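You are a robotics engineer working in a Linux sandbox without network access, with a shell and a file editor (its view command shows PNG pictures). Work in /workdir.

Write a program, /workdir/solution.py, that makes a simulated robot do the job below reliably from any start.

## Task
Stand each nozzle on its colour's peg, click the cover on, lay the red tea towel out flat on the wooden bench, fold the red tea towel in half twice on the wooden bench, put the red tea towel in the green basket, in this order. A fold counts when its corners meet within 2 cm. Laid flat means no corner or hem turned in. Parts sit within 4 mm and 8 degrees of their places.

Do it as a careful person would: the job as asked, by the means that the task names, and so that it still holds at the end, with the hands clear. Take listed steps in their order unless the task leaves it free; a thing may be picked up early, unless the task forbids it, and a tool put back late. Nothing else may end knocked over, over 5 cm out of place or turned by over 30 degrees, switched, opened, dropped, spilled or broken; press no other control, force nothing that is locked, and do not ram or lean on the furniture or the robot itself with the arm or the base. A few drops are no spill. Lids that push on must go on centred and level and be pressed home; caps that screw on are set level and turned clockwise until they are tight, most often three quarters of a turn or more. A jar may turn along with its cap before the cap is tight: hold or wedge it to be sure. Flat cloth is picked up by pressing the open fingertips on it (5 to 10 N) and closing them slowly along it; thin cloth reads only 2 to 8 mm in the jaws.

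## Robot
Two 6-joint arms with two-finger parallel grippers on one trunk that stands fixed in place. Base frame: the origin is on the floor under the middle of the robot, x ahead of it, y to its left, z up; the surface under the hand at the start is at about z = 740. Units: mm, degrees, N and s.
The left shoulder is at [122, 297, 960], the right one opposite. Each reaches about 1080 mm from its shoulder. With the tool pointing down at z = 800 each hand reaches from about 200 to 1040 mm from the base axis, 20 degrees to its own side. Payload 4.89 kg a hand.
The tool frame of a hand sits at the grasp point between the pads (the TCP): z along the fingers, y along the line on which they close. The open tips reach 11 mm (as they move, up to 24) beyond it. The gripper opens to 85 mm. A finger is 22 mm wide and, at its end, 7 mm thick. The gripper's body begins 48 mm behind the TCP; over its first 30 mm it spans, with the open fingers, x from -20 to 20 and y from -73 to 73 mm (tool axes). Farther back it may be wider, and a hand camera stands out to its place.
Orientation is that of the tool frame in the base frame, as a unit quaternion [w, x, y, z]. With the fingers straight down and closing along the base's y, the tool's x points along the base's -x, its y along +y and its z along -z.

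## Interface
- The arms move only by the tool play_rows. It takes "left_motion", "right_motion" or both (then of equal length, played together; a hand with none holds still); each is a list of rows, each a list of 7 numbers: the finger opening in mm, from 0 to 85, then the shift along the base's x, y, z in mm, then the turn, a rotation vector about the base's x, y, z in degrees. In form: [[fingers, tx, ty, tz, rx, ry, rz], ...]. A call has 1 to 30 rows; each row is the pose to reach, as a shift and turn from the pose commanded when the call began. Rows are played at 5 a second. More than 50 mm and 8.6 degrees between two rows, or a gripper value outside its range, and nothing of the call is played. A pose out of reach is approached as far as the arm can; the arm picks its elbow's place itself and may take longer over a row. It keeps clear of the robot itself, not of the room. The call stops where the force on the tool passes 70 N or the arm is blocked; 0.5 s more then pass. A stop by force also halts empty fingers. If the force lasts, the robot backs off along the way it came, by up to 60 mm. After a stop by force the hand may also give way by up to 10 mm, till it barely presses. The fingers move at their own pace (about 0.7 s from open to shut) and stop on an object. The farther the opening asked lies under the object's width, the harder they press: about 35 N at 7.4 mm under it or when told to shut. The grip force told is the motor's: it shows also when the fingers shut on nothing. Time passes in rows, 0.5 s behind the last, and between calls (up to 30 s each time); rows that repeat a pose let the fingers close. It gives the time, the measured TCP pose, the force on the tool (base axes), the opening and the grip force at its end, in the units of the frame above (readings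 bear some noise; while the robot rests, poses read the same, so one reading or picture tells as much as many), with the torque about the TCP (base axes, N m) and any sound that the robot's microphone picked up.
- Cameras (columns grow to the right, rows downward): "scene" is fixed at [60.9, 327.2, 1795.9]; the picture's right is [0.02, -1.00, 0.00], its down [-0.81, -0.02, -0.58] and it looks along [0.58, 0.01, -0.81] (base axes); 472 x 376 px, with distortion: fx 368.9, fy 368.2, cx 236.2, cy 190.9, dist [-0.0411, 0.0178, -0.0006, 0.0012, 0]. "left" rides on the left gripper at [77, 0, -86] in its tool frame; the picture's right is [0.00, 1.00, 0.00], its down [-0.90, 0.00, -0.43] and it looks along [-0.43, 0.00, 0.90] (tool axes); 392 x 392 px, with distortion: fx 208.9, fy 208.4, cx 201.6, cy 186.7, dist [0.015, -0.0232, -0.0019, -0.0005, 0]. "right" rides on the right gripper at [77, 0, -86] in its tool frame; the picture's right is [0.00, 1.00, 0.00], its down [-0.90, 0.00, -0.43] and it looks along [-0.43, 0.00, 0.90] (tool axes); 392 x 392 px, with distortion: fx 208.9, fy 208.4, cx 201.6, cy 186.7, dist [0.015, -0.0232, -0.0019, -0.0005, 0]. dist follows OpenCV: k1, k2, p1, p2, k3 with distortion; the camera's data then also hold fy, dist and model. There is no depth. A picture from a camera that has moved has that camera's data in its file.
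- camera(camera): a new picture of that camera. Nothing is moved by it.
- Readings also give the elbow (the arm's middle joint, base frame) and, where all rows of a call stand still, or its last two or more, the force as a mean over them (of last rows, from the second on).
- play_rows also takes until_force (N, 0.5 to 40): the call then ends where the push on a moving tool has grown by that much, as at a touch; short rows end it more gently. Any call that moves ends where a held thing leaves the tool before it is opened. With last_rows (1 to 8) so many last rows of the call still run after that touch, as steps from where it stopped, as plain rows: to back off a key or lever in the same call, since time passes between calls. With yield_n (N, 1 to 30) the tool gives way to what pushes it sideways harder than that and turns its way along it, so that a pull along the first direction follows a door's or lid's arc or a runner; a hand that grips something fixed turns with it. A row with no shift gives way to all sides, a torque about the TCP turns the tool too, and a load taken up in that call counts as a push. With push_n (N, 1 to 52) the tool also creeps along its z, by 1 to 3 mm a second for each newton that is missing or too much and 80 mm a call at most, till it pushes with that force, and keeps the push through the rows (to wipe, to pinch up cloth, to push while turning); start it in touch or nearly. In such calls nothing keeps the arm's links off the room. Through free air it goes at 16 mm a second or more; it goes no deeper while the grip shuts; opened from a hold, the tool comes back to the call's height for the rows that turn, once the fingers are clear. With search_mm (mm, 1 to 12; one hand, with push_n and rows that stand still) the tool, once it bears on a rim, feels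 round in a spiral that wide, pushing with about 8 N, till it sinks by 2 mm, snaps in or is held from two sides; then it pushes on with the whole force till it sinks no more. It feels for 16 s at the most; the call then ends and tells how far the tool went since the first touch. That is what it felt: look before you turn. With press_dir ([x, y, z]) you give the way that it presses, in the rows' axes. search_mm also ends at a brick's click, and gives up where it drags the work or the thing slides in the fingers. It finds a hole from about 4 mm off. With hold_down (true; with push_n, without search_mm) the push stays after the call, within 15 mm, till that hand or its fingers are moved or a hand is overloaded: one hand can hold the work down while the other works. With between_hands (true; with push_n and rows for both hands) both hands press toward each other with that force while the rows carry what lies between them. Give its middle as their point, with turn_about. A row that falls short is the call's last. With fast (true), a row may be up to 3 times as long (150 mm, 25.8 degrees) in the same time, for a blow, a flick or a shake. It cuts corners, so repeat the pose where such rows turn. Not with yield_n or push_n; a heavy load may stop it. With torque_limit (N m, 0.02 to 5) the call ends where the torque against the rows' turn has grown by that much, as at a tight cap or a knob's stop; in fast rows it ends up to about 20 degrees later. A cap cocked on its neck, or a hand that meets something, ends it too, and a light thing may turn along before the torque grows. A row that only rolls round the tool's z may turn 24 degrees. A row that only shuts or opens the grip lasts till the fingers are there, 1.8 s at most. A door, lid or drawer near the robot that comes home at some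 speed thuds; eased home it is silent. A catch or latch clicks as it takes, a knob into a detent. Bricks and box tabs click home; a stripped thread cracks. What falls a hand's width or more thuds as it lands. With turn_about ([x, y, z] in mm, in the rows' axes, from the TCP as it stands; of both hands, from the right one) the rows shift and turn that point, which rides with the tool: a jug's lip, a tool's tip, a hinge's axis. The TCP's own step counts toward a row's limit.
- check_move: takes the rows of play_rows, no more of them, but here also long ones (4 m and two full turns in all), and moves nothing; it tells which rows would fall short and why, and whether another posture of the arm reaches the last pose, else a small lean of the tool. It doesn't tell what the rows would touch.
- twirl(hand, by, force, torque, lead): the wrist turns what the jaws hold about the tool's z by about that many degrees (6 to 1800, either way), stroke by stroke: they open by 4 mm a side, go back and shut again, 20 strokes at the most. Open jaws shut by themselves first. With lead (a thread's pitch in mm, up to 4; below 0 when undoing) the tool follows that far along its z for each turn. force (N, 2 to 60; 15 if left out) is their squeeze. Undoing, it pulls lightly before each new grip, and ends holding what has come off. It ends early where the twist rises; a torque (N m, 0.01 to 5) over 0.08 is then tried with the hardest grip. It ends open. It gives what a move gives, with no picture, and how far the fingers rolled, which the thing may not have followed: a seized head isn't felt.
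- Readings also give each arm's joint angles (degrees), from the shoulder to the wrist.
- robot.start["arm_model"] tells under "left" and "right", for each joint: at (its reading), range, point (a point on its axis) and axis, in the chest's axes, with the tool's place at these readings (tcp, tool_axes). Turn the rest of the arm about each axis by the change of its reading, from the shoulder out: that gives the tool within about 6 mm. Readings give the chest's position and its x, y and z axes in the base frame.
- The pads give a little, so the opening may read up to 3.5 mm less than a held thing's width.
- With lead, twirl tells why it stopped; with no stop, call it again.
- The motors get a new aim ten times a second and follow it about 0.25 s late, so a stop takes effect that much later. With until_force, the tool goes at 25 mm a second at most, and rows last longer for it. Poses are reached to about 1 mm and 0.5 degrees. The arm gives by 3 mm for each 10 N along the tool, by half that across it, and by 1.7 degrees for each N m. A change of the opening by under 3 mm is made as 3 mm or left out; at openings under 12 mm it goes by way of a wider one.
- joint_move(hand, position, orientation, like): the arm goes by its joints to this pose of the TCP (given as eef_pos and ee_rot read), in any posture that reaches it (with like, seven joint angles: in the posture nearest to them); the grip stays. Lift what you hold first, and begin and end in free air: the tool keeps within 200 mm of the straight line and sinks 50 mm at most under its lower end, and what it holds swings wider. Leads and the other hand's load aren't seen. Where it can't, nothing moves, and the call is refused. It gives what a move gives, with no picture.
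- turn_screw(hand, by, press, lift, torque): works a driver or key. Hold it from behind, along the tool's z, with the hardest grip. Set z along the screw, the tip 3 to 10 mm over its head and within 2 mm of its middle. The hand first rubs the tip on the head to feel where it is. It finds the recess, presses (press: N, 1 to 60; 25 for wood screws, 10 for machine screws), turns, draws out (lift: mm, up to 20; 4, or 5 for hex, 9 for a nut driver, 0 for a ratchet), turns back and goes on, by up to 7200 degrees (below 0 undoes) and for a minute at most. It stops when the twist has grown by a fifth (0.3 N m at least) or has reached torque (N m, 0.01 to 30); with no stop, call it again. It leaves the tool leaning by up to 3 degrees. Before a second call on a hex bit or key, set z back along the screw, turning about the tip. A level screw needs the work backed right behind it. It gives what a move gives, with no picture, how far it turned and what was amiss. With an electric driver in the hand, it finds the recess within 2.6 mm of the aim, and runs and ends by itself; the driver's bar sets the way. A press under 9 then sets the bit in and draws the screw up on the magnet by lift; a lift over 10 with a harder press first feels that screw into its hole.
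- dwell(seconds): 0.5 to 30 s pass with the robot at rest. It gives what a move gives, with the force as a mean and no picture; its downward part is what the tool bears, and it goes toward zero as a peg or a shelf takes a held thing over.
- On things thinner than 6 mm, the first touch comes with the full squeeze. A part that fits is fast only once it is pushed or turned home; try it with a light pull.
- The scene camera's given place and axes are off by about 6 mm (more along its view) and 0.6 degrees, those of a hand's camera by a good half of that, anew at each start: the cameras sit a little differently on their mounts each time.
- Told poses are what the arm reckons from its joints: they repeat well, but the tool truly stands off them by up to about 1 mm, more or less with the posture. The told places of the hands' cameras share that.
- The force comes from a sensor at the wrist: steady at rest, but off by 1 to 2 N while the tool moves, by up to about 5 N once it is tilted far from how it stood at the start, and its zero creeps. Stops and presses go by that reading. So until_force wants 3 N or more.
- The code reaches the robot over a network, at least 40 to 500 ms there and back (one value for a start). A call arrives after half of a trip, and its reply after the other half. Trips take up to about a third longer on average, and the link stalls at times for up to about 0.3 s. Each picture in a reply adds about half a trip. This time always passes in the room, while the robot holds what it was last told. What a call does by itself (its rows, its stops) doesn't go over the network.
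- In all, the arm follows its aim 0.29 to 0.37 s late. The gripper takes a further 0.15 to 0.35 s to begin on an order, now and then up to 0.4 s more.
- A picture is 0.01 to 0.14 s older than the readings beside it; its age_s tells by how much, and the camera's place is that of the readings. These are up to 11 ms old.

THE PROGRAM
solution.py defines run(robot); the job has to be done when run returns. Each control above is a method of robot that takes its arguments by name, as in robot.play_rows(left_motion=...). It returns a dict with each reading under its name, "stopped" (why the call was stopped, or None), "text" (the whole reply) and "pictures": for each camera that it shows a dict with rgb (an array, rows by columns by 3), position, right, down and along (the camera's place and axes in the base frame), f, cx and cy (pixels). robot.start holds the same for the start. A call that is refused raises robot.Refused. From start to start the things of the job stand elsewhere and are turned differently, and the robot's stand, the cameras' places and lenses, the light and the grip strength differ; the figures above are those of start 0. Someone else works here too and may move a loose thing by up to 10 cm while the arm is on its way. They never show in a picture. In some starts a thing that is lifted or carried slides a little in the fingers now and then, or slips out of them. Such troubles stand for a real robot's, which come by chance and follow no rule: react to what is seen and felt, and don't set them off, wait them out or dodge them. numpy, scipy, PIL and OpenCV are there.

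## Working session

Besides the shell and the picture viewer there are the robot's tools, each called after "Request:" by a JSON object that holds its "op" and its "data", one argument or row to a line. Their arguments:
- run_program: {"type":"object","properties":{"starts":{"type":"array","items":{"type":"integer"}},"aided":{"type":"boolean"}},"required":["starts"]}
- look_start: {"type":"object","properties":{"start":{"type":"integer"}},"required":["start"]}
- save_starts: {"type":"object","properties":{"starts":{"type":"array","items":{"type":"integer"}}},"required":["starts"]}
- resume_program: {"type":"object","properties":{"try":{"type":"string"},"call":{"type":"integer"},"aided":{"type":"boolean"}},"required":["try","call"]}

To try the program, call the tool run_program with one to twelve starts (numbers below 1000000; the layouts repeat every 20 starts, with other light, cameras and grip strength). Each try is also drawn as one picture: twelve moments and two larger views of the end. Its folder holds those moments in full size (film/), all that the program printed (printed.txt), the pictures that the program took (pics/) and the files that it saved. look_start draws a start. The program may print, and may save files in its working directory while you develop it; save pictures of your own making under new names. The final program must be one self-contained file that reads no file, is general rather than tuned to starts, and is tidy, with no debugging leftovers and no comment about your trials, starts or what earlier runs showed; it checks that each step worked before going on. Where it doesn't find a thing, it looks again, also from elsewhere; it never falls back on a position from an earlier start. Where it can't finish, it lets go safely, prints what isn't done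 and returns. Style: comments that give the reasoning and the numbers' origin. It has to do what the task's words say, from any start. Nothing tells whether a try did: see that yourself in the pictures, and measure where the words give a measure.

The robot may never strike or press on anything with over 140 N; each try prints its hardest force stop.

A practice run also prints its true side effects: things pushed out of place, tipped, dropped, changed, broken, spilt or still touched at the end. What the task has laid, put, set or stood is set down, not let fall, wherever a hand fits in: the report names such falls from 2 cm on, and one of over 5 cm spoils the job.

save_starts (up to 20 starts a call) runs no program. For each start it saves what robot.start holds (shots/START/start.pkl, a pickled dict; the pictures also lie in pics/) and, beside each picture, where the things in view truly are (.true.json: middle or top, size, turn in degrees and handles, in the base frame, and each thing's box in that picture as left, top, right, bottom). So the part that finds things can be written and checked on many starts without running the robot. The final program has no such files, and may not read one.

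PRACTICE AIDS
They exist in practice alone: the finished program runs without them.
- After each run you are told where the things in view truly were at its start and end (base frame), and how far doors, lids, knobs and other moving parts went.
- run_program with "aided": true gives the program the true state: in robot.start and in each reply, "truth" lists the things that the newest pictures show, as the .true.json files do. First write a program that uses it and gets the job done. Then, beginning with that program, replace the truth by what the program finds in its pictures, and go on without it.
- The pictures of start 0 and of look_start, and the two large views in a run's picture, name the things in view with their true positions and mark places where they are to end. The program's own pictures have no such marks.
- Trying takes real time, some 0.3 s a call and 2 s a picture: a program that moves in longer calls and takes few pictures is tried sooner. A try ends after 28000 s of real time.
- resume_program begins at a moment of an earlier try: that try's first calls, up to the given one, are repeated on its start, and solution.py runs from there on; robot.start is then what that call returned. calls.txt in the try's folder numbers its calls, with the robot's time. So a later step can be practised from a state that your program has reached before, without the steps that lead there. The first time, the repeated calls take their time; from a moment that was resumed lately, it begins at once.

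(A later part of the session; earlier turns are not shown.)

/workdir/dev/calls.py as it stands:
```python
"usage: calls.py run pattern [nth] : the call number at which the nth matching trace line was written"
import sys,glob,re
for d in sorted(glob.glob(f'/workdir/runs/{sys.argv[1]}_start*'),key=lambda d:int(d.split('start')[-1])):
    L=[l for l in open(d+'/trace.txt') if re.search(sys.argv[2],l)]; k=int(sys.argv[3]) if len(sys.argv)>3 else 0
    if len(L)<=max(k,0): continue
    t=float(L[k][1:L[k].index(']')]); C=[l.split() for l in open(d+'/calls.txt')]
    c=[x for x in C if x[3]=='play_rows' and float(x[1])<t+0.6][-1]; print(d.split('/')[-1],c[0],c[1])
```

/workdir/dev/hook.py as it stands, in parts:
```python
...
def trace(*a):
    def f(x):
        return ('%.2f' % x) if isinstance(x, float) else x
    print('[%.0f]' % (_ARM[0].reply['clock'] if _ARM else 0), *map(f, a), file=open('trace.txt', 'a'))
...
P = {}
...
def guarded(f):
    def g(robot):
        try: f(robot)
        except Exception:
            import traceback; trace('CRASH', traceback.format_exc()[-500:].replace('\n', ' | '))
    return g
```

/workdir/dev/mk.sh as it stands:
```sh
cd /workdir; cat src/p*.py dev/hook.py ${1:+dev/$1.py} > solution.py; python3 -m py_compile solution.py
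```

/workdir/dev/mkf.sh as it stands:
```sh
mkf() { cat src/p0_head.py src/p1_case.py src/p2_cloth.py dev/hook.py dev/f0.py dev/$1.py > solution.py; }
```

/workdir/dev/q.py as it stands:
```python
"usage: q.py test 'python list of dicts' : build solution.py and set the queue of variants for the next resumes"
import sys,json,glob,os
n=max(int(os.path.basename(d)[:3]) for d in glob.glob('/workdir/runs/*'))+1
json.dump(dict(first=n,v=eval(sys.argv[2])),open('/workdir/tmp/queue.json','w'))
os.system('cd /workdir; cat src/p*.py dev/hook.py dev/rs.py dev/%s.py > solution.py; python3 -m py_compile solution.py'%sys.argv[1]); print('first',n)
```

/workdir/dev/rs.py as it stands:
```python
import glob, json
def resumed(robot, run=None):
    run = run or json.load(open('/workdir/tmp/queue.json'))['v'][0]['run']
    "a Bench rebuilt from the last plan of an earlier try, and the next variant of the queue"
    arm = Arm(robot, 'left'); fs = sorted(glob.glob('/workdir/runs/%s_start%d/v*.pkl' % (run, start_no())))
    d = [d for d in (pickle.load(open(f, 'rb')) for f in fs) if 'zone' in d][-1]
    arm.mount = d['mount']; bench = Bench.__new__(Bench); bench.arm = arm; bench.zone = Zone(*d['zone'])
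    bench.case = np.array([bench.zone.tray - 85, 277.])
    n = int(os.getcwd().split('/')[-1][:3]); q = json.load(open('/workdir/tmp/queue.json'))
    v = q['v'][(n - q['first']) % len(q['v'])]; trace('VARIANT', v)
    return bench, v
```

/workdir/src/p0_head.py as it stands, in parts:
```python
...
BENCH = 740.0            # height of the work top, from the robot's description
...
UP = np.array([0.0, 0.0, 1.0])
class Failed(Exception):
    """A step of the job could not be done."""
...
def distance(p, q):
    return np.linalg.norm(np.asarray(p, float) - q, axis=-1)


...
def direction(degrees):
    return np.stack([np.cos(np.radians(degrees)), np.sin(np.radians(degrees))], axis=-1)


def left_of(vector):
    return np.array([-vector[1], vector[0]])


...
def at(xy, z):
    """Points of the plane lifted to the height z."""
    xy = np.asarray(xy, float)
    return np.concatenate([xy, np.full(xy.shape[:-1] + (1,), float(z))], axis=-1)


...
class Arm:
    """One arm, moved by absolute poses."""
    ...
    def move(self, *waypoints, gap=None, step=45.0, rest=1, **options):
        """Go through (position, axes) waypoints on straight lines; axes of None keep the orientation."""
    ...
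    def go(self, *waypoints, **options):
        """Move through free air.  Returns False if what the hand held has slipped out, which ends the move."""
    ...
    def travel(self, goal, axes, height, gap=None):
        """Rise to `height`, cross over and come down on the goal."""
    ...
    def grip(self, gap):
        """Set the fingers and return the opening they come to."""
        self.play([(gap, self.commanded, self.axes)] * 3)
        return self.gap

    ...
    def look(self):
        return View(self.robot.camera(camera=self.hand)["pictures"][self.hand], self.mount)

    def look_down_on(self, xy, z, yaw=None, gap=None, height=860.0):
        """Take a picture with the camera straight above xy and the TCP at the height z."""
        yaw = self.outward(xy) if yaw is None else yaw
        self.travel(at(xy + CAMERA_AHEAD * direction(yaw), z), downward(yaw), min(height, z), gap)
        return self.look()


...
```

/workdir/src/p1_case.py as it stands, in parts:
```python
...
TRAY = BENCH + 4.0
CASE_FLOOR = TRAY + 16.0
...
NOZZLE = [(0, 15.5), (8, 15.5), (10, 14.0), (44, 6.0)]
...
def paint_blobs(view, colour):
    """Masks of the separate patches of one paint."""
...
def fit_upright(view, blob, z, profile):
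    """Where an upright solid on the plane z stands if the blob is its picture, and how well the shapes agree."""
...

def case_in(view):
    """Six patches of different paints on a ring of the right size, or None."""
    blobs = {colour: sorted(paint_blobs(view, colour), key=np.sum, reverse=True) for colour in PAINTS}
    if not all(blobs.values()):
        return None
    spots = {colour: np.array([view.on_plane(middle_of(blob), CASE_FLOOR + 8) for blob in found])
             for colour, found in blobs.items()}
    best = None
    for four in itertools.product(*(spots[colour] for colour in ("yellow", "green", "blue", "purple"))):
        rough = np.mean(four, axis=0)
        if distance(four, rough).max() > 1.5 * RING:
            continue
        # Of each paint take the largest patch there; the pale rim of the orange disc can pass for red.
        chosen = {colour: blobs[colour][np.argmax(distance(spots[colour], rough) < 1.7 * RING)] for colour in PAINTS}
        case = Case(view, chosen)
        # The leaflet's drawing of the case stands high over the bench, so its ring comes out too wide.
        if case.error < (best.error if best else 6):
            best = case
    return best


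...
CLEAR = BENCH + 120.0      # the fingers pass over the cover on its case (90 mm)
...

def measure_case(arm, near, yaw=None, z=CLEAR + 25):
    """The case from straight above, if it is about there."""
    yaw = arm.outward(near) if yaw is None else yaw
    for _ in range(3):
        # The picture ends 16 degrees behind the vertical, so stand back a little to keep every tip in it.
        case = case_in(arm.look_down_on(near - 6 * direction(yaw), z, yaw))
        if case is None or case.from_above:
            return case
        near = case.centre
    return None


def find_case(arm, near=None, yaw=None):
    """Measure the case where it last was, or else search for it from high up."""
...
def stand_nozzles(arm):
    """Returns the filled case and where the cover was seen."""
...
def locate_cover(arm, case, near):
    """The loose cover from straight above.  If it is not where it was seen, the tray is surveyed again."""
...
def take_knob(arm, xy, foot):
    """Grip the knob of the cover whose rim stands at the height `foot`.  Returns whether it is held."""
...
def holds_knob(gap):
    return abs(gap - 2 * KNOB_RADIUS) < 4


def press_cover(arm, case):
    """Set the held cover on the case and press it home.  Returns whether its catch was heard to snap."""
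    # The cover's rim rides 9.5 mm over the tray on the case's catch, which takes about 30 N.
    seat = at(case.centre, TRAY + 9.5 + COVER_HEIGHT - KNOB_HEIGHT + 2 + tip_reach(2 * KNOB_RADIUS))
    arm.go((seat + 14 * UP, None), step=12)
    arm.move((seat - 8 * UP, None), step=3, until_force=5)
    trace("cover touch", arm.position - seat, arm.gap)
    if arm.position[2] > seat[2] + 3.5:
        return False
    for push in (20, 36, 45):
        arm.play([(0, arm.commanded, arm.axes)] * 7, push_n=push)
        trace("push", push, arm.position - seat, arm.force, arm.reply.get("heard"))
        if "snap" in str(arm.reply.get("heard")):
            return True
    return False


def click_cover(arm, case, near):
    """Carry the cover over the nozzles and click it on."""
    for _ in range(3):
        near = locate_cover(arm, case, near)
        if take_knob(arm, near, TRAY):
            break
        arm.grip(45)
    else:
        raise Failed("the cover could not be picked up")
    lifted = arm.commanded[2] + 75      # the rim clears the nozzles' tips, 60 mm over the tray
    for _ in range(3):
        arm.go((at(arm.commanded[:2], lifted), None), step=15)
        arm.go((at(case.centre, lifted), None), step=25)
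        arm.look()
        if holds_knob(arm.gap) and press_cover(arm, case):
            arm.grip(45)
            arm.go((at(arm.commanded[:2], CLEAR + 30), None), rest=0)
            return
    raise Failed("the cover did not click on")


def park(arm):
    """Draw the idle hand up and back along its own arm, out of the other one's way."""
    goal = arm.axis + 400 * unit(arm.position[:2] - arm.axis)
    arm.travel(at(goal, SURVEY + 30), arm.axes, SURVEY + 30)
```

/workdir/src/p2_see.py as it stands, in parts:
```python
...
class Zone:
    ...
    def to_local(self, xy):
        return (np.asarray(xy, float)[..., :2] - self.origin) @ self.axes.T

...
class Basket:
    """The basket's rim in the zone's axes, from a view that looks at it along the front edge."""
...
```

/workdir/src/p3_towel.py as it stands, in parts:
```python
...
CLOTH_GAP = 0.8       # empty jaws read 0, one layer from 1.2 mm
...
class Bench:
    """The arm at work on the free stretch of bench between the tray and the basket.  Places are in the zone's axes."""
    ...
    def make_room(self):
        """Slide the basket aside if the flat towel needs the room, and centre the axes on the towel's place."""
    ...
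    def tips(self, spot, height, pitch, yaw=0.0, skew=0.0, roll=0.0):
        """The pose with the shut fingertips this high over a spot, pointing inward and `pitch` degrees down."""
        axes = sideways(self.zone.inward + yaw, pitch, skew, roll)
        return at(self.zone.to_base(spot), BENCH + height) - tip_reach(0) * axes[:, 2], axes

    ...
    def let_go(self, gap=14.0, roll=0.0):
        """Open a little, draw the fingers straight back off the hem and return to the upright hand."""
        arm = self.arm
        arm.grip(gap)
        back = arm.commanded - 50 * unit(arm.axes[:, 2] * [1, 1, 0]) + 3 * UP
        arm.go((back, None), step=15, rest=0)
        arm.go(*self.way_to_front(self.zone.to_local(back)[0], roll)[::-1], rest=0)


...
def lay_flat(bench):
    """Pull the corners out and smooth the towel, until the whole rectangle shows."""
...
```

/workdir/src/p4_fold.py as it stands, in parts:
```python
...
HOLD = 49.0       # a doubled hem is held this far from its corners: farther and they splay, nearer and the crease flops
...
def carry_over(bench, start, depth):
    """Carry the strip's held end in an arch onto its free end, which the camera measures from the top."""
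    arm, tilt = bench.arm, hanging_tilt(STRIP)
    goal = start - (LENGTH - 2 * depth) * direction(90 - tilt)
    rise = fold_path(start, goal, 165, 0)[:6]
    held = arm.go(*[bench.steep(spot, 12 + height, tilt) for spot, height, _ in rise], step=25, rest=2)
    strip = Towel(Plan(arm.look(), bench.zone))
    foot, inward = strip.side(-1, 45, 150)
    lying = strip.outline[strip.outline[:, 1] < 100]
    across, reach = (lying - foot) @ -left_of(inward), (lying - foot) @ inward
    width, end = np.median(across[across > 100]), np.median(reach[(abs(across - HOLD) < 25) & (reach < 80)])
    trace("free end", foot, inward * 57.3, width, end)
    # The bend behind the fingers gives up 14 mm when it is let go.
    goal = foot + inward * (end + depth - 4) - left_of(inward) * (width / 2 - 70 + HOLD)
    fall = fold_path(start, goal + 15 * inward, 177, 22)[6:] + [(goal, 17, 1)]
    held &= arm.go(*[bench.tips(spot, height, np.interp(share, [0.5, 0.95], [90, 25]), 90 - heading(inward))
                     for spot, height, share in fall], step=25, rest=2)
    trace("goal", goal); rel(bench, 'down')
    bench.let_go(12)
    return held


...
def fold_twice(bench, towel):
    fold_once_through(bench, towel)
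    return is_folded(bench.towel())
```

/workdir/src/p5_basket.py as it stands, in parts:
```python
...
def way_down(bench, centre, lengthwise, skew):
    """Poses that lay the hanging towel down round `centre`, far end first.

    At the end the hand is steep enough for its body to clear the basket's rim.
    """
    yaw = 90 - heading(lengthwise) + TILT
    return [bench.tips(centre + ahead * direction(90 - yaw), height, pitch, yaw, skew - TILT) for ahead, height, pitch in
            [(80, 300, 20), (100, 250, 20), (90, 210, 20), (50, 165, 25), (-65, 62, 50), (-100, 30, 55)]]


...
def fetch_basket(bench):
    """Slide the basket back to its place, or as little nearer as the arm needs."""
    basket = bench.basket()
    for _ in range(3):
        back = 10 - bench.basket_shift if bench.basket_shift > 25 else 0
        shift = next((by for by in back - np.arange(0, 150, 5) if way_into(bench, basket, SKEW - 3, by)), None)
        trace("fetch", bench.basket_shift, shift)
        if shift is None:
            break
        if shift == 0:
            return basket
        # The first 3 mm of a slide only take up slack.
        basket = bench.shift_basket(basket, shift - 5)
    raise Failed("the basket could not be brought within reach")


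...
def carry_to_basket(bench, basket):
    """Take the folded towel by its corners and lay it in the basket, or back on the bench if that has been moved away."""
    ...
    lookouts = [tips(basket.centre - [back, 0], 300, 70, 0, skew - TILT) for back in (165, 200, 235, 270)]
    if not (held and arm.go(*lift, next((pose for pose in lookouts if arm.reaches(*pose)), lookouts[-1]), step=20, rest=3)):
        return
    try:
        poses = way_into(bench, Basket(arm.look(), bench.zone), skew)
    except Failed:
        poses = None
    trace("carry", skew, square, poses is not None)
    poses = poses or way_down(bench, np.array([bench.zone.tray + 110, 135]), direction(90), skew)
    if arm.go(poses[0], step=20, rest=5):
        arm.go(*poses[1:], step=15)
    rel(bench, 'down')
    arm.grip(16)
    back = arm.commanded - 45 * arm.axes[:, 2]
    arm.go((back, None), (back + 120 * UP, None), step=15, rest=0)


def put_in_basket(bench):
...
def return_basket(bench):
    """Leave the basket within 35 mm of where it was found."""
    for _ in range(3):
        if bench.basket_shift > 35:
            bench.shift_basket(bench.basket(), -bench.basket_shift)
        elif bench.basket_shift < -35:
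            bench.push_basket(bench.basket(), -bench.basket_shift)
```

```bash
cd /workdir; cp src/p1_case.py old/p1_085.py; python3 - <<'E'
s=open('src/p5_basket.py').read()
s=s.replace("        # The first 3 mm of a slide only take up slack.\n","        # Another 5 mm cover the error of the next look.\n")
open('src/p5_basket.py','w').write(s)
s=open('src/p1_case.py').read()
a=s.index("def click_cover("); b=s.index("def park(")
s=s[:a]+'''def click_cover(arm, case, near):
    """Carry the cover over the nozzles and click it on.  Returns the case as last seen."""
    for _ in range(4):
        near = locate_cover(arm, case, near)
        if take_knob(arm, near, TRAY):
            taken = arm.commanded, arm.axes
            lifted = taken[0][2] + 75      # the rim clears the nozzles' tips, 60 mm over the tray
            arm.go((at(near, lifted), None), step=15)
            # The case may have been moved meanwhile; it shows well through the cover.
            seen = measure_case(arm, case.centre, z=lifted, height=lifted)
            trace("through cover", seen and seen.centre - case.centre, arm.gap)
            if seen and arm.go((at(seen.centre, lifted), None), step=25) and holds_knob(arm.gap) and press_cover(arm, seen):
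                arm.grip(45)
                arm.go((at(seen.centre, CLEAR + 30), None), rest=0)
                return seen
            if holds_knob(arm.gap):
                arm.travel(taken[0] + 10 * UP, taken[1], lifted)
                arm.move((taken[0] - 8 * UP, None), step=3, until_force=4)
        arm.grip(45)
        case = find_case(arm, case.centre)
    raise Failed("the cover did not click on")


'''+s[b:]
s=s.replace("def measure_case(arm, near, yaw=None, z=CLEAR + 25):","def measure_case(arm, near, yaw=None, z=CLEAR + 25, height=CLEAR):").replace("arm.look_down_on(near - 6 * direction(yaw), z, yaw))","arm.look_down_on(near - 6 * direction(yaw), z, yaw, height=height))")
open('src/p1_case.py','w').write(s)
E
cat > src/p6_run.py <<'E'


# ------------------------------------------------------------------------------------------------------ the job

def leave(arm, bench):
    """Set down whatever the hand still holds, and lift it clear."""
    if arm.asked_gap < 30 and arm.gap > CLOTH_GAP:
        arm.go((arm.commanded + 25 * UP, None), step=10)
        if bench and bench.zone.to_local(arm.position)[1] < 60:
            # Let go in front of the bench, the towel would fall to the floor.
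            height = max(arm.position[2] - BENCH, 150)
            arm.go((at(arm.position[:2], BENCH + height), None), bench.tips((0, 200), height, 45), step=20)
        arm.move((at(arm.position[:2], BENCH + 15), None), step=5, rest=0, until_force=4)
        arm.grip(min(arm.gap + 14, 85))
        arm.go((arm.commanded - 40 * arm.axes[:, 2], None), step=15)
    arm.go((at(arm.position[:2], max(arm.position[2], CLEAR + 80)), None))


def run(robot):
    arm, bench = Arm(robot, "left"), None
    to_do = ["stand the nozzles on their pegs", "click the cover on", "lay the towel flat", "fold it twice",
             "put it in the basket"]
    try:
        park(Arm(robot, "right"))
        case, cover = stand_nozzles(arm)
        to_do.pop(0)
        case = click_cover(arm, case, cover)
        to_do.pop(0)
        bench = Bench(arm, case)
        bench.make_room()
        towel = lay_flat(bench)
        to_do.pop(0)
        if fold_twice(bench, towel):
            to_do.pop(0)
        put_in_basket(bench)
        to_do.pop()
    except (Failed, robot.Refused) as problem:
        print("Stopped:", problem)
        trace("FAILED", problem)
    for tidy_up in (lambda: leave(arm, bench), lambda: bench and return_basket(bench)):
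        try:
            tidy_up()
        except (Failed, robot.Refused) as problem:
            print("Could not tidy up:", problem)
    print("Not done: " + "; ".join(to_do) if to_do else "Done.")
    trace("TODO", to_do)
E
cat > dev/t5.py <<'E'
run = guarded(run)
E
cat > dev/vf.sh <<'E'
cd /workdir; for r in "$@"; do for d in $(ls -d runs/${r}_start* | sort -t t -k3 -n); do echo -n "${d#runs/}: "; grep -hE "SPREAD (folded|END)|free end|pack|through|FAILED|TODO|SHORT|CRASH" $d/trace.txt | grep -v TOWEL | sed -e 's/^\[[0-9]*\] \([^T]\)/\1/' -e 's/SPREAD \([A-Za-z]* [0-9]* [0-9]*\).*/\1/' -e 's/free end.*\] \([0-9]*\).*/w \1/' -e 's/, /,/g' -e 's/  */ /g' -e 's/\.[0-9][0-9]//g' | cut -c1-${W:-200} | tr '\n' ';'; echo; done; done
E
sh dev/mk.sh t5
```

```text
(no output)
```

Request:
{"op": "run_program", "data": {
  "starts": [4],
  "aided": true
}}

```text
start 4: the program ran to its end; ended at 268 s after 158 calls; force stops 0; side effects: none; picture: runs/086_start4/film.png
truly, at the start (base frame, mm): red piping nozzle middle [477.0, 197.0, 766.0], turned -135.0 degrees; orange piping nozzle middle [368.0, 222.0, 766.0], turned -135.0 degrees; yellow piping nozzle middle [544.0, 130.0, 766.0], turned -135.0 degrees; green piping nozzle middle [410.0, 264.0, 766.0], turned -135.0 degrees; blue piping nozzle middle [502.0, 88.0, 766.0], turned -135.0 degrees; purple piping nozzle middle [435.0, 155.0, 766.0], turned -135.0 degrees; case cover middle [504.0, 334.0, 784.0], turned -135.0 degrees; red tea towel middle [741.0, 460.0, 759.0], its own corners [[838.0, 461.0, 741.0], [822.0, 387.0, 741.0], [622.0, 502.0, 741.0], [749.0, 606.0, 741.0]], 26% lying open; wooden bench top [890.0, 327.0, 740.0], turned -135.0 degrees; towel basket top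 [1017.0, 717.0, 744.0], turned -127.0 degrees; nozzle leaflet middle [805.0, -74.0, 873.0], turned -140.0 degrees; nozzle case middle [614.0, 224.0, 765.0], turned -135.0 degrees; nozzle tray middle [511.0, 231.0, 746.0], turned -135.0 degrees
truly, at the end (base frame, mm): red piping nozzle middle [586.0, 198.0, 782.0], turned 107.0 degrees; orange piping nozzle middle [625.0, 187.0, 782.0], turned 172.0 degrees; yellow piping nozzle middle [652.0, 213.0, 782.0], turned -97.0 degrees; green piping nozzle middle [643.0, 252.0, 782.0], turned 158.0 degrees; blue piping nozzle middle [605.0, 262.0, 782.0], turned -99.0 degrees; purple piping nozzle middle [577.0, 234.0, 782.0], turned -38.0 degrees; case cover middle [506.0, 343.0, 784.0], turned -136.0 degrees; red tea towel middle [741.0, 460.0, 759.0], its own corners [[838.0, 461.0, 741.0], [822.0, 387.0, 741.0], [622.0, 502.0, 741.0], [749.0, 606.0, 741.0]], 26% lying open; towel basket top [1017.0, 717.0, 744.0], turned -127.0 degrees; nozzle case middle [615.0, 224.0, 765.0], turned -136.0 degrees; nozzle tray middle [511.0, 231.0, 746.0], turned -135.0 degrees; nozzle leaflet middle [805.0, -74.0, 873.0], turned -140.0 degrees
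Stopped: the cover did not click on
Not done: click the cover on; lay the towel flat; fold it twice; put it in the basket
```

```bash
cd /workdir; sh dev/vf.sh 086; cat runs/086*/printed.txt
```

```text
086_start4: through cover None 25;through cover None 25;through cover None 25;through cover None 25;FAILED the cover did not click on;[268] TODO ['click the cover on','lay the towel flat','fold it twice','put it in the basket'];
Stopped: the cover did not click on
Not done: click the cover on; lay the towel flat; fold it twice; put it in the basket
```

```bash
cd /workdir; grep -vE "nozzle|touch|set " runs/086_start4/trace.txt | cut -c1-150 | tail -22; python3 - <<'E'
import glob,json,cv2,numpy as np
fs=sorted(glob.glob('runs/086_start4/pics/*.png'))[-14:]
print([f[-12:] for f in fs])
ims=[cv2.imread(f) for f in fs[-3:]]
cv2.imwrite('tmp/a.png',cv2.resize(np.hstack(ims),None,fx=1.2,fy=1.2))
E
```

```text
[18] calibration [-0.4  6.   1.5  0.1 -0.2 -0.1] 4 0.23 [615.2 224.6] [39.2 39.5 39.3 39.2 39.2 39.2]
[25] survey [] [505.4 334.5] 1.49
[27] survey ['red', 'orange', 'yellow', 'green', 'blue', 'purple'] [505.4 335.5] 1.58
[43] case [615.  224.8] 0.52 [12.7 11.6 11.7 11.6 11.8 10.8] 29.60
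[66] case [615.1 225.1] 1.34 [ 1.8 10.3 10.8 11.7 12.  12. ] 29.20
[86] case [615.  225.1] 1.19 [ 2.1  1.4 10.6 10.6 10.9 10.3] 30.40
[108] case [615.1 224.7] 1.19 [ 2.9  3.1  2.3 11.6 11.5 10.7] 28.80
[128] case [615.3 224.7] 1.68 [ 2.1  2.4  4.   3.1 12.5 12.2] 28.30
[150] case [615.3 225. ] 1.63 [ 2.4  1.6  3.3  3.3  2.8 10.8] 28.30
[162] case [615.3 225. ] 1.75 [2.2 2.3 3.5 2.7 2.3 2.1]
[164] cover [504.4 336.5] 1.69
[180] through cover None 25.60
[190] cover [504.4 338.5] 1.69
[206] through cover None 25.60
[216] cover [504.4 340.5] 1.72
[232] through cover None 25.60
[243] cover [505.4 343.5] 1.70
[258] through cover None 25.60
[266] FAILED the cover did not click on
[268] TODO ['click the cover on', 'lay the towel flat', 'fold it twice', 'put it in the basket']
['113_left.png', '121_left.png', '123_left.png', '133_left.png', '139_left.png', '141_left.png', '150_left.png', '156_left.png', '158_left.png', '167_left.png', '173_left.png', '175_left.png', '184_left.png', '190_left.png']
```

View /workdir/tmp/a.png

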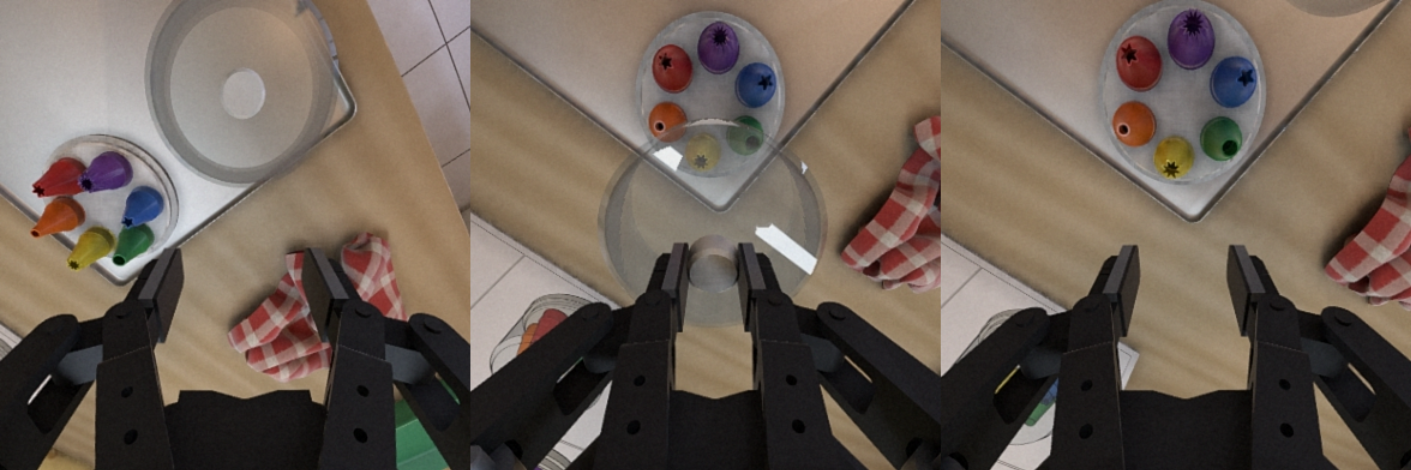

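```bash
cd /workdir; python3 - <<'E'
s=open('src/p1_case.py').read()
a=s.index("            # The case may have been moved meanwhile"); b=s.index("            if holds_knob(arm.gap):\n                arm.travel(taken")
s=s[:a]+'''            view = arm.look_down_on(case.centre, lifted, height=lifted)
            if case.stands_in(view) and holds_knob(arm.gap) and press_cover(arm, case, lifted):
                arm.grip(45)
                arm.go((at(case.centre, CLEAR + 30), None), rest=0)
                return case
'''+s[b:]
s=s.replace("def measure_case(arm, near, yaw=None, z=CLEAR + 25, height=CLEAR):","def measure_case(arm, near, yaw=None, z=CLEAR + 25):").replace("z, yaw, height=height))","z, yaw))")
s=s.replace("def press_cover(arm, case):","def press_cover(arm, case, height):").replace("    arm.go((seat + 14 * UP, None), step=12)\n","    if not (arm.go((at(case.centre, height), None), step=25) and arm.go((seat + 14 * UP, None), step=12)):\n        return False\n")
s=s.replace('''

def case_in(view):''','''
    def stands_in(self, view):
        """Whether a later view shows the filled case unmoved.  A held cover may veil half of the nozzles."""
        misses = [min([distance(fit_upright(view, blob, CASE_FLOOR, NOZZLE)[0], peg) for blob in paint_blobs(view, colour)] + [99])
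                  for colour, peg in self.peg.items()]
        trace("through cover", np.array(misses))
        return sorted(misses)[2] < 4


def case_in(view):''')
s=s.replace("Returns the case as last seen.\"\"\"\n    for _ in range(4):\n        near = locate","Returns the case as last seen.\"\"\"\n    for _ in range(4):\n        near = locate")
open('src/p1_case.py','w').write(s)
E
sh dev/mk.sh t5
```

```text
(no output)
```

Request:
{"op": "run_program", "data": {
  "starts": [4],
  "aided": true
}}

```text
start 4: the program ran to its end; ended at 475 s after 256 calls; force stops 0; side effects: none; picture: runs/087_start4/film.png
truly, at the start (base frame, mm): red piping nozzle middle [477.0, 197.0, 766.0], turned -135.0 degrees; orange piping nozzle middle [368.0, 222.0, 766.0], turned -135.0 degrees; yellow piping nozzle middle [544.0, 130.0, 766.0], turned -135.0 degrees; green piping nozzle middle [410.0, 264.0, 766.0], turned -135.0 degrees; blue piping nozzle middle [502.0, 88.0, 766.0], turned -135.0 degrees; purple piping nozzle middle [435.0, 155.0, 766.0], turned -135.0 degrees; case cover middle [504.0, 334.0, 784.0], turned -135.0 degrees; red tea towel middle [741.0, 460.0, 759.0], its own corners [[838.0, 461.0, 741.0], [822.0, 387.0, 741.0], [622.0, 502.0, 741.0], [749.0, 606.0, 741.0]], 26% lying open; wooden bench top [890.0, 327.0, 740.0], turned -135.0 degrees; towel basket top [1017.0, 717.0, 744.0], turned -127.0 degrees; nozzle leaflet middle [805.0, -74.0, 873.0], turned -140.0 degrees; nozzle case middle [614.0, 224.0, 765.0], turned -135.0 degrees; nozzle tray middle [511.0, 231.0, 746.0], turned -135.0 degrees
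truly, at the end (base frame, mm): red piping nozzle middle [588.0, 200.0, 782.0], turned 114.0 degrees; orange piping nozzle middle [625.0, 188.0, 782.0], turned 177.0 degrees; yellow piping nozzle middle [653.0, 214.0, 782.0], turned -93.0 degrees; green piping nozzle middle [643.0, 254.0, 782.0], turned 158.0 degrees; blue piping nozzle middle [606.0, 264.0, 782.0], turned -99.0 degrees; purple piping nozzle middle [579.0, 236.0, 782.0], turned -38.0 degrees; case cover middle [616.0, 226.0, 793.0], turned -103.0 degrees; red tea towel middle [999.0, 724.0, 751.0], its own corners [[873.0, 705.0, 749.0], [877.0, 707.0, 751.0], [880.0, 717.0, 751.0], [883.0, 717.0, 759.0]], 25% lying open; wooden bench top [890.0, 327.0, 740.0], turned -135.0 degrees; towel basket top [1017.0, 717.0, 744.0], turned -127.0 degrees
Done.
```

```bash
cd /workdir; sh dev/vf.sh 087; cat runs/087*/printed.txt; grep -E "cover|push" runs/087*/trace.txt
```

```text
087_start4: through cover [ 0.9 1.9 99. 8.5 1. 0.2];w 139;pack 226 151;folded 4 12;END 16 19;[475] TODO [];
Done.
[164] cover [504.3 335.6] 1.68
[179] through cover [ 0.9  1.9 99.   8.5  1.   0.2]
[186] cover touch [ 0.3 -0.2  0.1] 25.60
[188] push 20 [ 1.  -0.6 -0.5] [-2.   0.6 20.4] None
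[190] push 36 [ 1.7 -0.6 -6.6] [-4.3 -1.  30.8] snap
```

```bash
cd /workdir; sed -n '/SPREAD folded/,$p' runs/087_start4/trace.txt | cut -c1-170; ls runs/087_start4/v*.jpg | tail -1; python3 dev/calls.py 087 'SPREAD folded'
```

```text
[410] SPREAD folded 4 12 [[-131, 7, 1], [-127, 8, 3], [-127, 5, 4], [-129, 9, 13]] 0.26 24
[412] BASKET [372.9 213.3] [249.9 309.1] [0.3 0.7] 0.66 zone [  -7.1 -398.3] -44.96 -176.00
[412] fetch 0.00 0
[414] TOWEL 17 open_end_ [[-131, 7], [-127, 8], [-127, 5], [-129, 9]] [1, 3, 4, 13] 0.26 24 seen 0.253 226 152 [[-130, 3], [13, -4], [34, 205], [-116, 218]]
[422] slide [-24.5 100.8] [ 55.5 100.8] 4.24 0.00 None -0.10 [-2.  -1.7  4.7] [-0.5 -0.2 -3.2]
[425] TOWEL 18 open_end_ [[-47, 1], [-44, 2], [-42, -1], [-44, 2]] [1, 3, 4, 14] 0.25 23 seen 0.255 223 154 [[-44, -3], [98, -1], [106, 210], [-46, 211]]
[425] open end [-16.   -5.2] [ 0.4 57.3] 214.43
[432] slide [29.4 49.4] [29.4 32.7] 0.41 0.00 None 0.00 [ 1.4 -1.5  4.7] [ 0.5 -0.4 -3.2]
[436] TOWEL 19 open_end_ [[-44, -16], [-41, -15], [-40, -18], [-40, -17]] [-4, -2, -1, 8] 0.25 18 seen 0.252 220 153 [[-44, -19], [99, -18], [110, 191], [-41, 194]]
[436] open end [-14.2 -23.3] [ 0.4 57.3] 214.43
[448] hem -14.21 4.00 [2.3 2.5 9.5]
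[448] REL held [[-29, -10, 1], [-27, -10, 2], [-24, -13, 4], [-27, -12, 4]]
[457] BASKET [376.9 212.7] [242.8 310.1] [4.3 0.1] 0.33 zone [  -7.1 -398.3] -44.96 -176.00
[457] carry 30.00 0.36 True
[466] REL down [[-26, 1, 16], [-23, 1, 16], [-20, -1, 18], [-22, 1, 19]]
[474] BASKET [372.3 213.4] [249.9 308.8] [-0.2  0.7] 0.63 zone [  -7.1 -398.3] -44.96 -176.00
[474] TOWEL 20 run [[262, 119], [267, 121], [276, 116], [278, 118]] [9, 11, 11, 19] 0.25 27 seen 0.229 213 156 [[270, 121], [390, 79], [473, 271], [322, 309]]
[474] SPREAD END 16 19 [[-110, -94, 9], [-106, -93, 11], [-97, -98, 11], [-94, -96, 19]] 0.25 27
[475] TODO []
runs/087_start4/v20.jpg
087_start4 207 410.4
```

```bash
cd /workdir; python3 - <<'E'
s=open('src/p5_basket.py').read()
s=s.replace("(-65, 62, 50), (-100, 30, 55)]]","(-65, P.get('h0', 62), 50), (P.get('end', -100), P.get('h', 30), P.get('p', 55))]]")
s=s.replace("    arm.grip(16)\n","    arm.grip(P.get('open', 16))\n").replace("    arm.go((back, None), (back + 120 * UP, None), step=15, rest=0)","    arm.go((back, None), step=P.get('step', 15), rest=0)\n    arm.go((back + 120 * UP, None), rest=0)")
s=s.replace("np.array([bench.zone.tray + 110, 135])","np.array([bench.zone.tray + P.get('lane', 110), 135])")
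open('src/p5_basket.py','w').write(s)
E
cat > dev/g11.py <<'E'
@guarded
def run(robot):
    global way_into
    bench, v = resumed(robot); arm = bench.arm; bench.basket_shift = 0
    basket = bench.basket(); way_into = lambda *a: None
    def offs():
        c = np.array(_T['red tea towel']['own_corners']); c = np.c_[bench.zone.to_local(c), c[:, 2] - 740]
        c[:, :2] -= c[:, :2].mean(0); return c
    bench.towel(); before = offs()
    for var in v['seq']:
        P.clear(); P.update(var, lane=v.get('lane', 215))
        carry_to_basket(bench, basket); t = bench.towel(); after = offs(); d = (after - before)[:, :2]
        trace('RES', var, 'chg %.0f' % distance(d[:, None], d).max(), 'spread %.0f %.0f' % (distance(after[:, None, :2], after[:, :2]).max(), distance(after[:, None], after).max()), d.round().astype(int).tolist(), '%.0f %.0f' % (t.length, t.width))
        before = after
E
python3 dev/q.py g11 "[dict(run='087',seq=[dict(h=14),dict(h=14,open=26),dict(h=12,p=70,open=20),dict(h=14,step=5),dict(h=26)]*2)]"
```

```text
first 88
```

Request:
{"op": "resume_program", "data": {
  "try": "087_start4",
  "call": 208,
  "aided": true
}}

```text
start 4: the program ran to its end; ended at 1043 s after 297 calls; force stops 0; side effects: none; picture: runs/088_start4/film.png
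truly, at the start (base frame, mm): red piping nozzle middle [477.0, 197.0, 766.0], turned -135.0 degrees; orange piping nozzle middle [368.0, 222.0, 766.0], turned -135.0 degrees; yellow piping nozzle middle [544.0, 130.0, 766.0], turned -135.0 degrees; green piping nozzle middle [410.0, 264.0, 766.0], turned -135.0 degrees; blue piping nozzle middle [502.0, 88.0, 766.0], turned -135.0 degrees; purple piping nozzle middle [435.0, 155.0, 766.0], turned -135.0 degrees; case cover middle [504.0, 334.0, 784.0], turned -135.0 degrees; red tea towel middle [741.0, 460.0, 759.0], its own corners [[838.0, 461.0, 741.0], [822.0, 387.0, 741.0], [622.0, 502.0, 741.0], [749.0, 606.0, 741.0]], 26% lying open; wooden bench top [890.0, 327.0, 740.0], turned -135.0 degrees; towel basket top [1017.0, 717.0, 744.0], turned -127.0 degrees; nozzle leaflet middle [805.0, -74.0, 873.0], turned -140.0 degrees; nozzle case middle [614.0, 224.0, 765.0], turned -135.0 degrees; nozzle tray middle [511.0, 231.0, 746.0], turned -135.0 degrees
truly, at the end (base frame, mm): red piping nozzle middle [588.0, 200.0, 782.0], turned 114.0 degrees; orange piping nozzle middle [625.0, 188.0, 782.0], turned 177.0 degrees; yellow piping nozzle middle [653.0, 214.0, 782.0], turned -93.0 degrees; green piping nozzle middle [643.0, 254.0, 782.0], turned 158.0 degrees; blue piping nozzle middle [606.0, 264.0, 782.0], turned -99.0 degrees; purple piping nozzle middle [579.0, 236.0, 782.0], turned -38.0 degrees; case cover middle [616.0, 226.0, 793.0], turned -103.0 degrees; red tea towel middle [762.0, 532.0, 757.0], its own corners [[813.0, 563.0, 743.0], [729.0, 525.0, 741.0], [781.0, 523.0, 768.0], [809.0, 515.0, 741.0]], 32% lying open; wooden bench top [890.0, 327.0, 740.0], turned -135.0 degrees; towel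 basket top [1017.0, 717.0, 744.0], turned -127.0 degrees; nozzle case middle [616.0, 226.0, 765.0], turned -136.0 degrees
```

```bash
cd /workdir; grep -E "RES|CRASH|SHORT" runs/088*/trace.txt | cut -c1-200
```

```text
[474] RES {'h': 14} chg 8 spread 10 12 [[-3, -2], [-1, 0], [1, 0], [4, 2]] 218 156
[536] RES {'h': 14, 'open': 26} chg 7 spread 15 17 [[1, -5], [-2, 0], [1, 2], [0, 2]] 216 158
[586] RES {'h': 12, 'p': 70, 'open': 20} chg 8 spread 22 24 [[-2, -3], [0, -2], [1, 1], [1, 4]] 219 156
[637] RES {'h': 14, 'step': 5} chg 4 spread 25 25 [[-1, -1], [0, -2], [1, 2], [0, 1]] 217 159
[687] RES {'h': 26} chg 14 spread 38 39 [[-1, -6], [-2, -1], [2, -2], [1, 8]] 224 158
[735] RES {'h': 14} chg 14 spread 51 51 [[0, -5], [1, -2], [2, 0], [-2, 8]] 230 156
[794] RES {'h': 14, 'open': 26} chg 94 spread 123 123 [[-33, -25], [-29, -25], [34, 41], [28, 10]] 280 166
[874] RES {'h': 12, 'p': 70, 'open': 20} chg 286 spread 262 262 [[131, 166], [-22, -70], [-57, -49], [-53, -47]] 268 179
[964] RES {'h': 14, 'step': 5} chg 158 spread 185 188 [[3, -94], [-26, 59], [-34, -20], [58, 55]] 299 223
[1043] RES {'h': 26} chg 107 spread 92 92 [[-49, -25], [37, 9], [40, 32], [-28, -15]] 281 202
```

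```bash
cd /workdir; python3 dev/calls.py 087 'carry '; grep -A6 -E "^24[2-9] " runs/087_start4/calls.txt | head -14; grep -E "REL|RES" runs/088*/trace.txt | cut -c1-110 | head -15
```

```text
087_start4 247 456.6
242 441.3 s play_rows
243 444.1 s play_rows
244 448.0 s play_rows
245 448.1 s camera
246 450.1 s play_rows
247 456.6 s play_rows
248 456.7 s camera
249 460.6 s play_rows
250 466.5 s play_rows
251 466.6 s camera
252 468.4 s play_rows
253 471.3 s play_rows
254 473.6 s play_rows
255 473.7 s camera
[449] REL held [[-31, -8, 1], [-28, -8, 2], [-27, -11, 4], [-29, -9, 4]]
[468] REL down [[-26, -2, 16], [-23, 0, 14], [-21, -4, 18], [-24, -1, 18]]
[474] RES {'h': 14} chg 8 spread 10 12 [[-3, -2], [-1, 0], [1, 0], [4, 2]] 218 156
[512] REL held [[-32, -22, 4], [-31, -16, 4], [-26, -20, 5], [-29, -15, 5]]
[529] REL down [[-25, -12, 28], [-25, -7, 24], [-19, -10, 25], [-22, -5, 23]]
[536] RES {'h': 14, 'open': 26} chg 7 spread 15 17 [[1, -5], [-2, 0], [1, 2], [0, 2]] 216 158
[560] REL held [[-35, -18, 3], [-34, -10, 2], [-27, -12, 4], [-29, -7, 4]]
[578] REL down [[-28, 0, 29], [-26, 4, 22], [-20, 2, 21], [-22, 6, 18]]
[586] RES {'h': 12, 'p': 70, 'open': 20} chg 8 spread 22 24 [[-2, -3], [0, -2], [1, 1], [1, 4]] 219 156
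[611] REL held [[-29, -20, 3], [-29, -12, 2], [-21, -10, 3], [-24, -3, 3]]
[629] REL down [[-24, -10, 24], [-24, -4, 19], [-17, -2, 14], [-20, 3, 12]]
[637] RES {'h': 14, 'step': 5} chg 4 spread 25 25 [[-1, -1], [0, -2], [1, 2], [0, 1]] 217 159
[662] REL held [[-34, -17, 0], [-32, -8, 1], [-22, -2, 2], [-25, 6, 8]]
[680] REL down [[-30, -5, 22], [-28, 2, 15], [-19, 5, 9], [-25, 20, 5]]
[687] RES {'h': 26} chg 14 spread 38 39 [[-1, -6], [-2, -1], [2, -2], [1, 8]] 224 158
```

```bash
cd /workdir; cat > dev/g12.py <<'E'
@guarded
def run(robot):
    bench, v = resumed(robot); arm = bench.arm; P.update(v); arm.asked_gap = 0
    basket = Basket(arm.look(), bench.zone); skew = 30
    def show(tag):
        arm.look(); c = np.array(_T['red tea towel']['own_corners']); q = bench.zone.to_local(c) - basket.centre
        q = np.c_[q @ basket.crosswise, q @ basket.lengthwise, c[:, 2] - 740]; m = q.mean(0) * [1, 1, 0]
        trace('RES', tag, '%.0f %.0f' % (distance(q[:, None, :2], q[:, :2]).max(), distance(q[:, None], q).max()), m[:2].round(), (q - m).round().astype(int).tolist())
    poses = way_down(bench, basket.centre + np.array(v.get('bias', [0, 0])) @ np.array([basket.crosswise, basket.lengthwise]), basket.lengthwise, skew)
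    arm.go(poses[0], step=20, rest=5); arm.go(*poses[1:], step=15); show('down'); trace('RES force', arm.force)
    for g in v.get('opens', [16]):
        arm.grip(g); show('open')
    start = arm.commanded; way = -arm.axes[:, 2] + v.get('dy', 0) * arm.axes[:, 1] * np.sign(arm.axes[2, 1])
    for d in v.get('backs', (12, 24, 45)):
        arm.go((start + d * way, None), step=v.get('step', 5), rest=0); show(d)
    arm.go((arm.commanded + 120 * UP, None), rest=0); bench.basket(); show('end')
E
python3 dev/q.py g12 "[dict(run='087',h=18),dict(run='087',h=18,opens=[9]),dict(run='087',h=18,opens=[34],step=15,backs=[45]),dict(run='087',h=18,step=45,backs=[45])]"
```

```text
first 89
```

Request:
{"op": "resume_program", "data": {
  "try": "087_start4",
  "call": 248,
  "aided": true
}}

```text
start 4: the program ran to its end; ended at 478 s after 16 calls; force stops 0; side effects: none; picture: runs/089_start4/film.png
truly, at the start (base frame, mm): red piping nozzle middle [477.0, 197.0, 766.0], turned -135.0 degrees; orange piping nozzle middle [368.0, 222.0, 766.0], turned -135.0 degrees; yellow piping nozzle middle [544.0, 130.0, 766.0], turned -135.0 degrees; green piping nozzle middle [410.0, 264.0, 766.0], turned -135.0 degrees; blue piping nozzle middle [502.0, 88.0, 766.0], turned -135.0 degrees; purple piping nozzle middle [435.0, 155.0, 766.0], turned -135.0 degrees; case cover middle [504.0, 334.0, 784.0], turned -135.0 degrees; red tea towel middle [741.0, 460.0, 759.0], its own corners [[838.0, 461.0, 741.0], [822.0, 387.0, 741.0], [622.0, 502.0, 741.0], [749.0, 606.0, 741.0]], 26% lying open; wooden bench top [890.0, 327.0, 740.0], turned -135.0 degrees; towel basket top [1017.0, 717.0, 744.0], turned -127.0 degrees; nozzle leaflet middle [805.0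, -74.0, 873.0], turned -140.0 degrees; nozzle case middle [614.0, 224.0, 765.0], turned -135.0 degrees; nozzle tray middle [511.0, 231.0, 746.0], turned -135.0 degrees
truly, at the end (base frame, mm): red piping nozzle middle [588.0, 200.0, 782.0], turned 114.0 degrees; orange piping nozzle middle [625.0, 188.0, 782.0], turned 177.0 degrees; yellow piping nozzle middle [653.0, 214.0, 782.0], turned -93.0 degrees; green piping nozzle middle [643.0, 254.0, 782.0], turned 158.0 degrees; blue piping nozzle middle [606.0, 264.0, 782.0], turned -99.0 degrees; purple piping nozzle middle [579.0, 236.0, 782.0], turned -38.0 degrees; case cover middle [616.0, 226.0, 793.0], turned -103.0 degrees; red tea towel middle [1009.0, 724.0, 752.0], its own corners [[883.0, 724.0, 749.0], [890.0, 721.0, 749.0], [891.0, 724.0, 751.0], [895.0, 721.0, 759.0]], 23% lying open; wooden bench top [890.0, 327.0, 740.0], turned -135.0 degrees; towel basket top [1011.0, 717.0, 744.0], turned -127.0 degrees
```

```bash
cd /workdir; grep -E "RES|CRASH|SHORT" runs/089*/trace.txt | cut -c1-200
```

```text
[467] RES down 6 7 [-65. -92.] [[-3, 0, 35], [0, 1, 36], [3, -2, 38], [1, 1, 38]]
[467] RES force [1.  0.8 2.4]
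[469] RES open 12 14 [-70. -93.] [[-3, -5, 33], [-1, -1, 33], [1, -1, 36], [2, 7, 39]]
[470] RES 12 14 16 [-72. -95.] [[-3, -6, 33], [-1, 0, 33], [2, -1, 35], [3, 7, 39]]
[472] RES 24 12 16 [ -75. -106.] [[-3, -6, 9], [-1, 1, 9], [2, 0, 11], [2, 5, 19]]
[474] RES 45 12 16 [ -75. -106.] [[-3, -6, 9], [-1, 1, 9], [2, 0, 11], [2, 5, 19]]
[478] RES end 12 16 [ -75. -106.] [[-3, -6, 9], [-1, 1, 9], [2, 0, 11], [2, 5, 19]]
```

```bash
cd /workdir; python3 - <<'E'
import re
s=open('src/p5_basket.py').read()
s=s.replace("P.get('h', 30)","29")
s=re.sub(r"P\.get\('(\w+)', ((?:\[[^\]]*\])|[-\d.]+)\)",r"\2",s)
s=s.replace("    arm.go((back, None), step=15, rest=0)\n    arm.go((back + 120 * UP, None), rest=0)","    arm.go((back, None), (back + 120 * UP, None), step=15, rest=0)")
open('src/p5_basket.py','w').write(s)
s=open('src/p4_fold.py').read()
s=s.replace('''    # The bend behind the fingers gives up 14 mm when it is let go.
    goal = foot + inward * (end + depth - 4) - left_of(inward) * (width / 2 - 70 + HOLD)''','''    # The top layers creep some 4 mm inward when they are let go, and 6 mm more when the towel is laid in the basket.
    goal = foot + inward * (end + depth - 7) - left_of(inward) * (width / 2 - 71 + HOLD)''')
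open('src/p4_fold.py','w').write(s)
E
grep -n "P.get" src/*.py; sh dev/mk.sh t5
```

```text
(no output)
```

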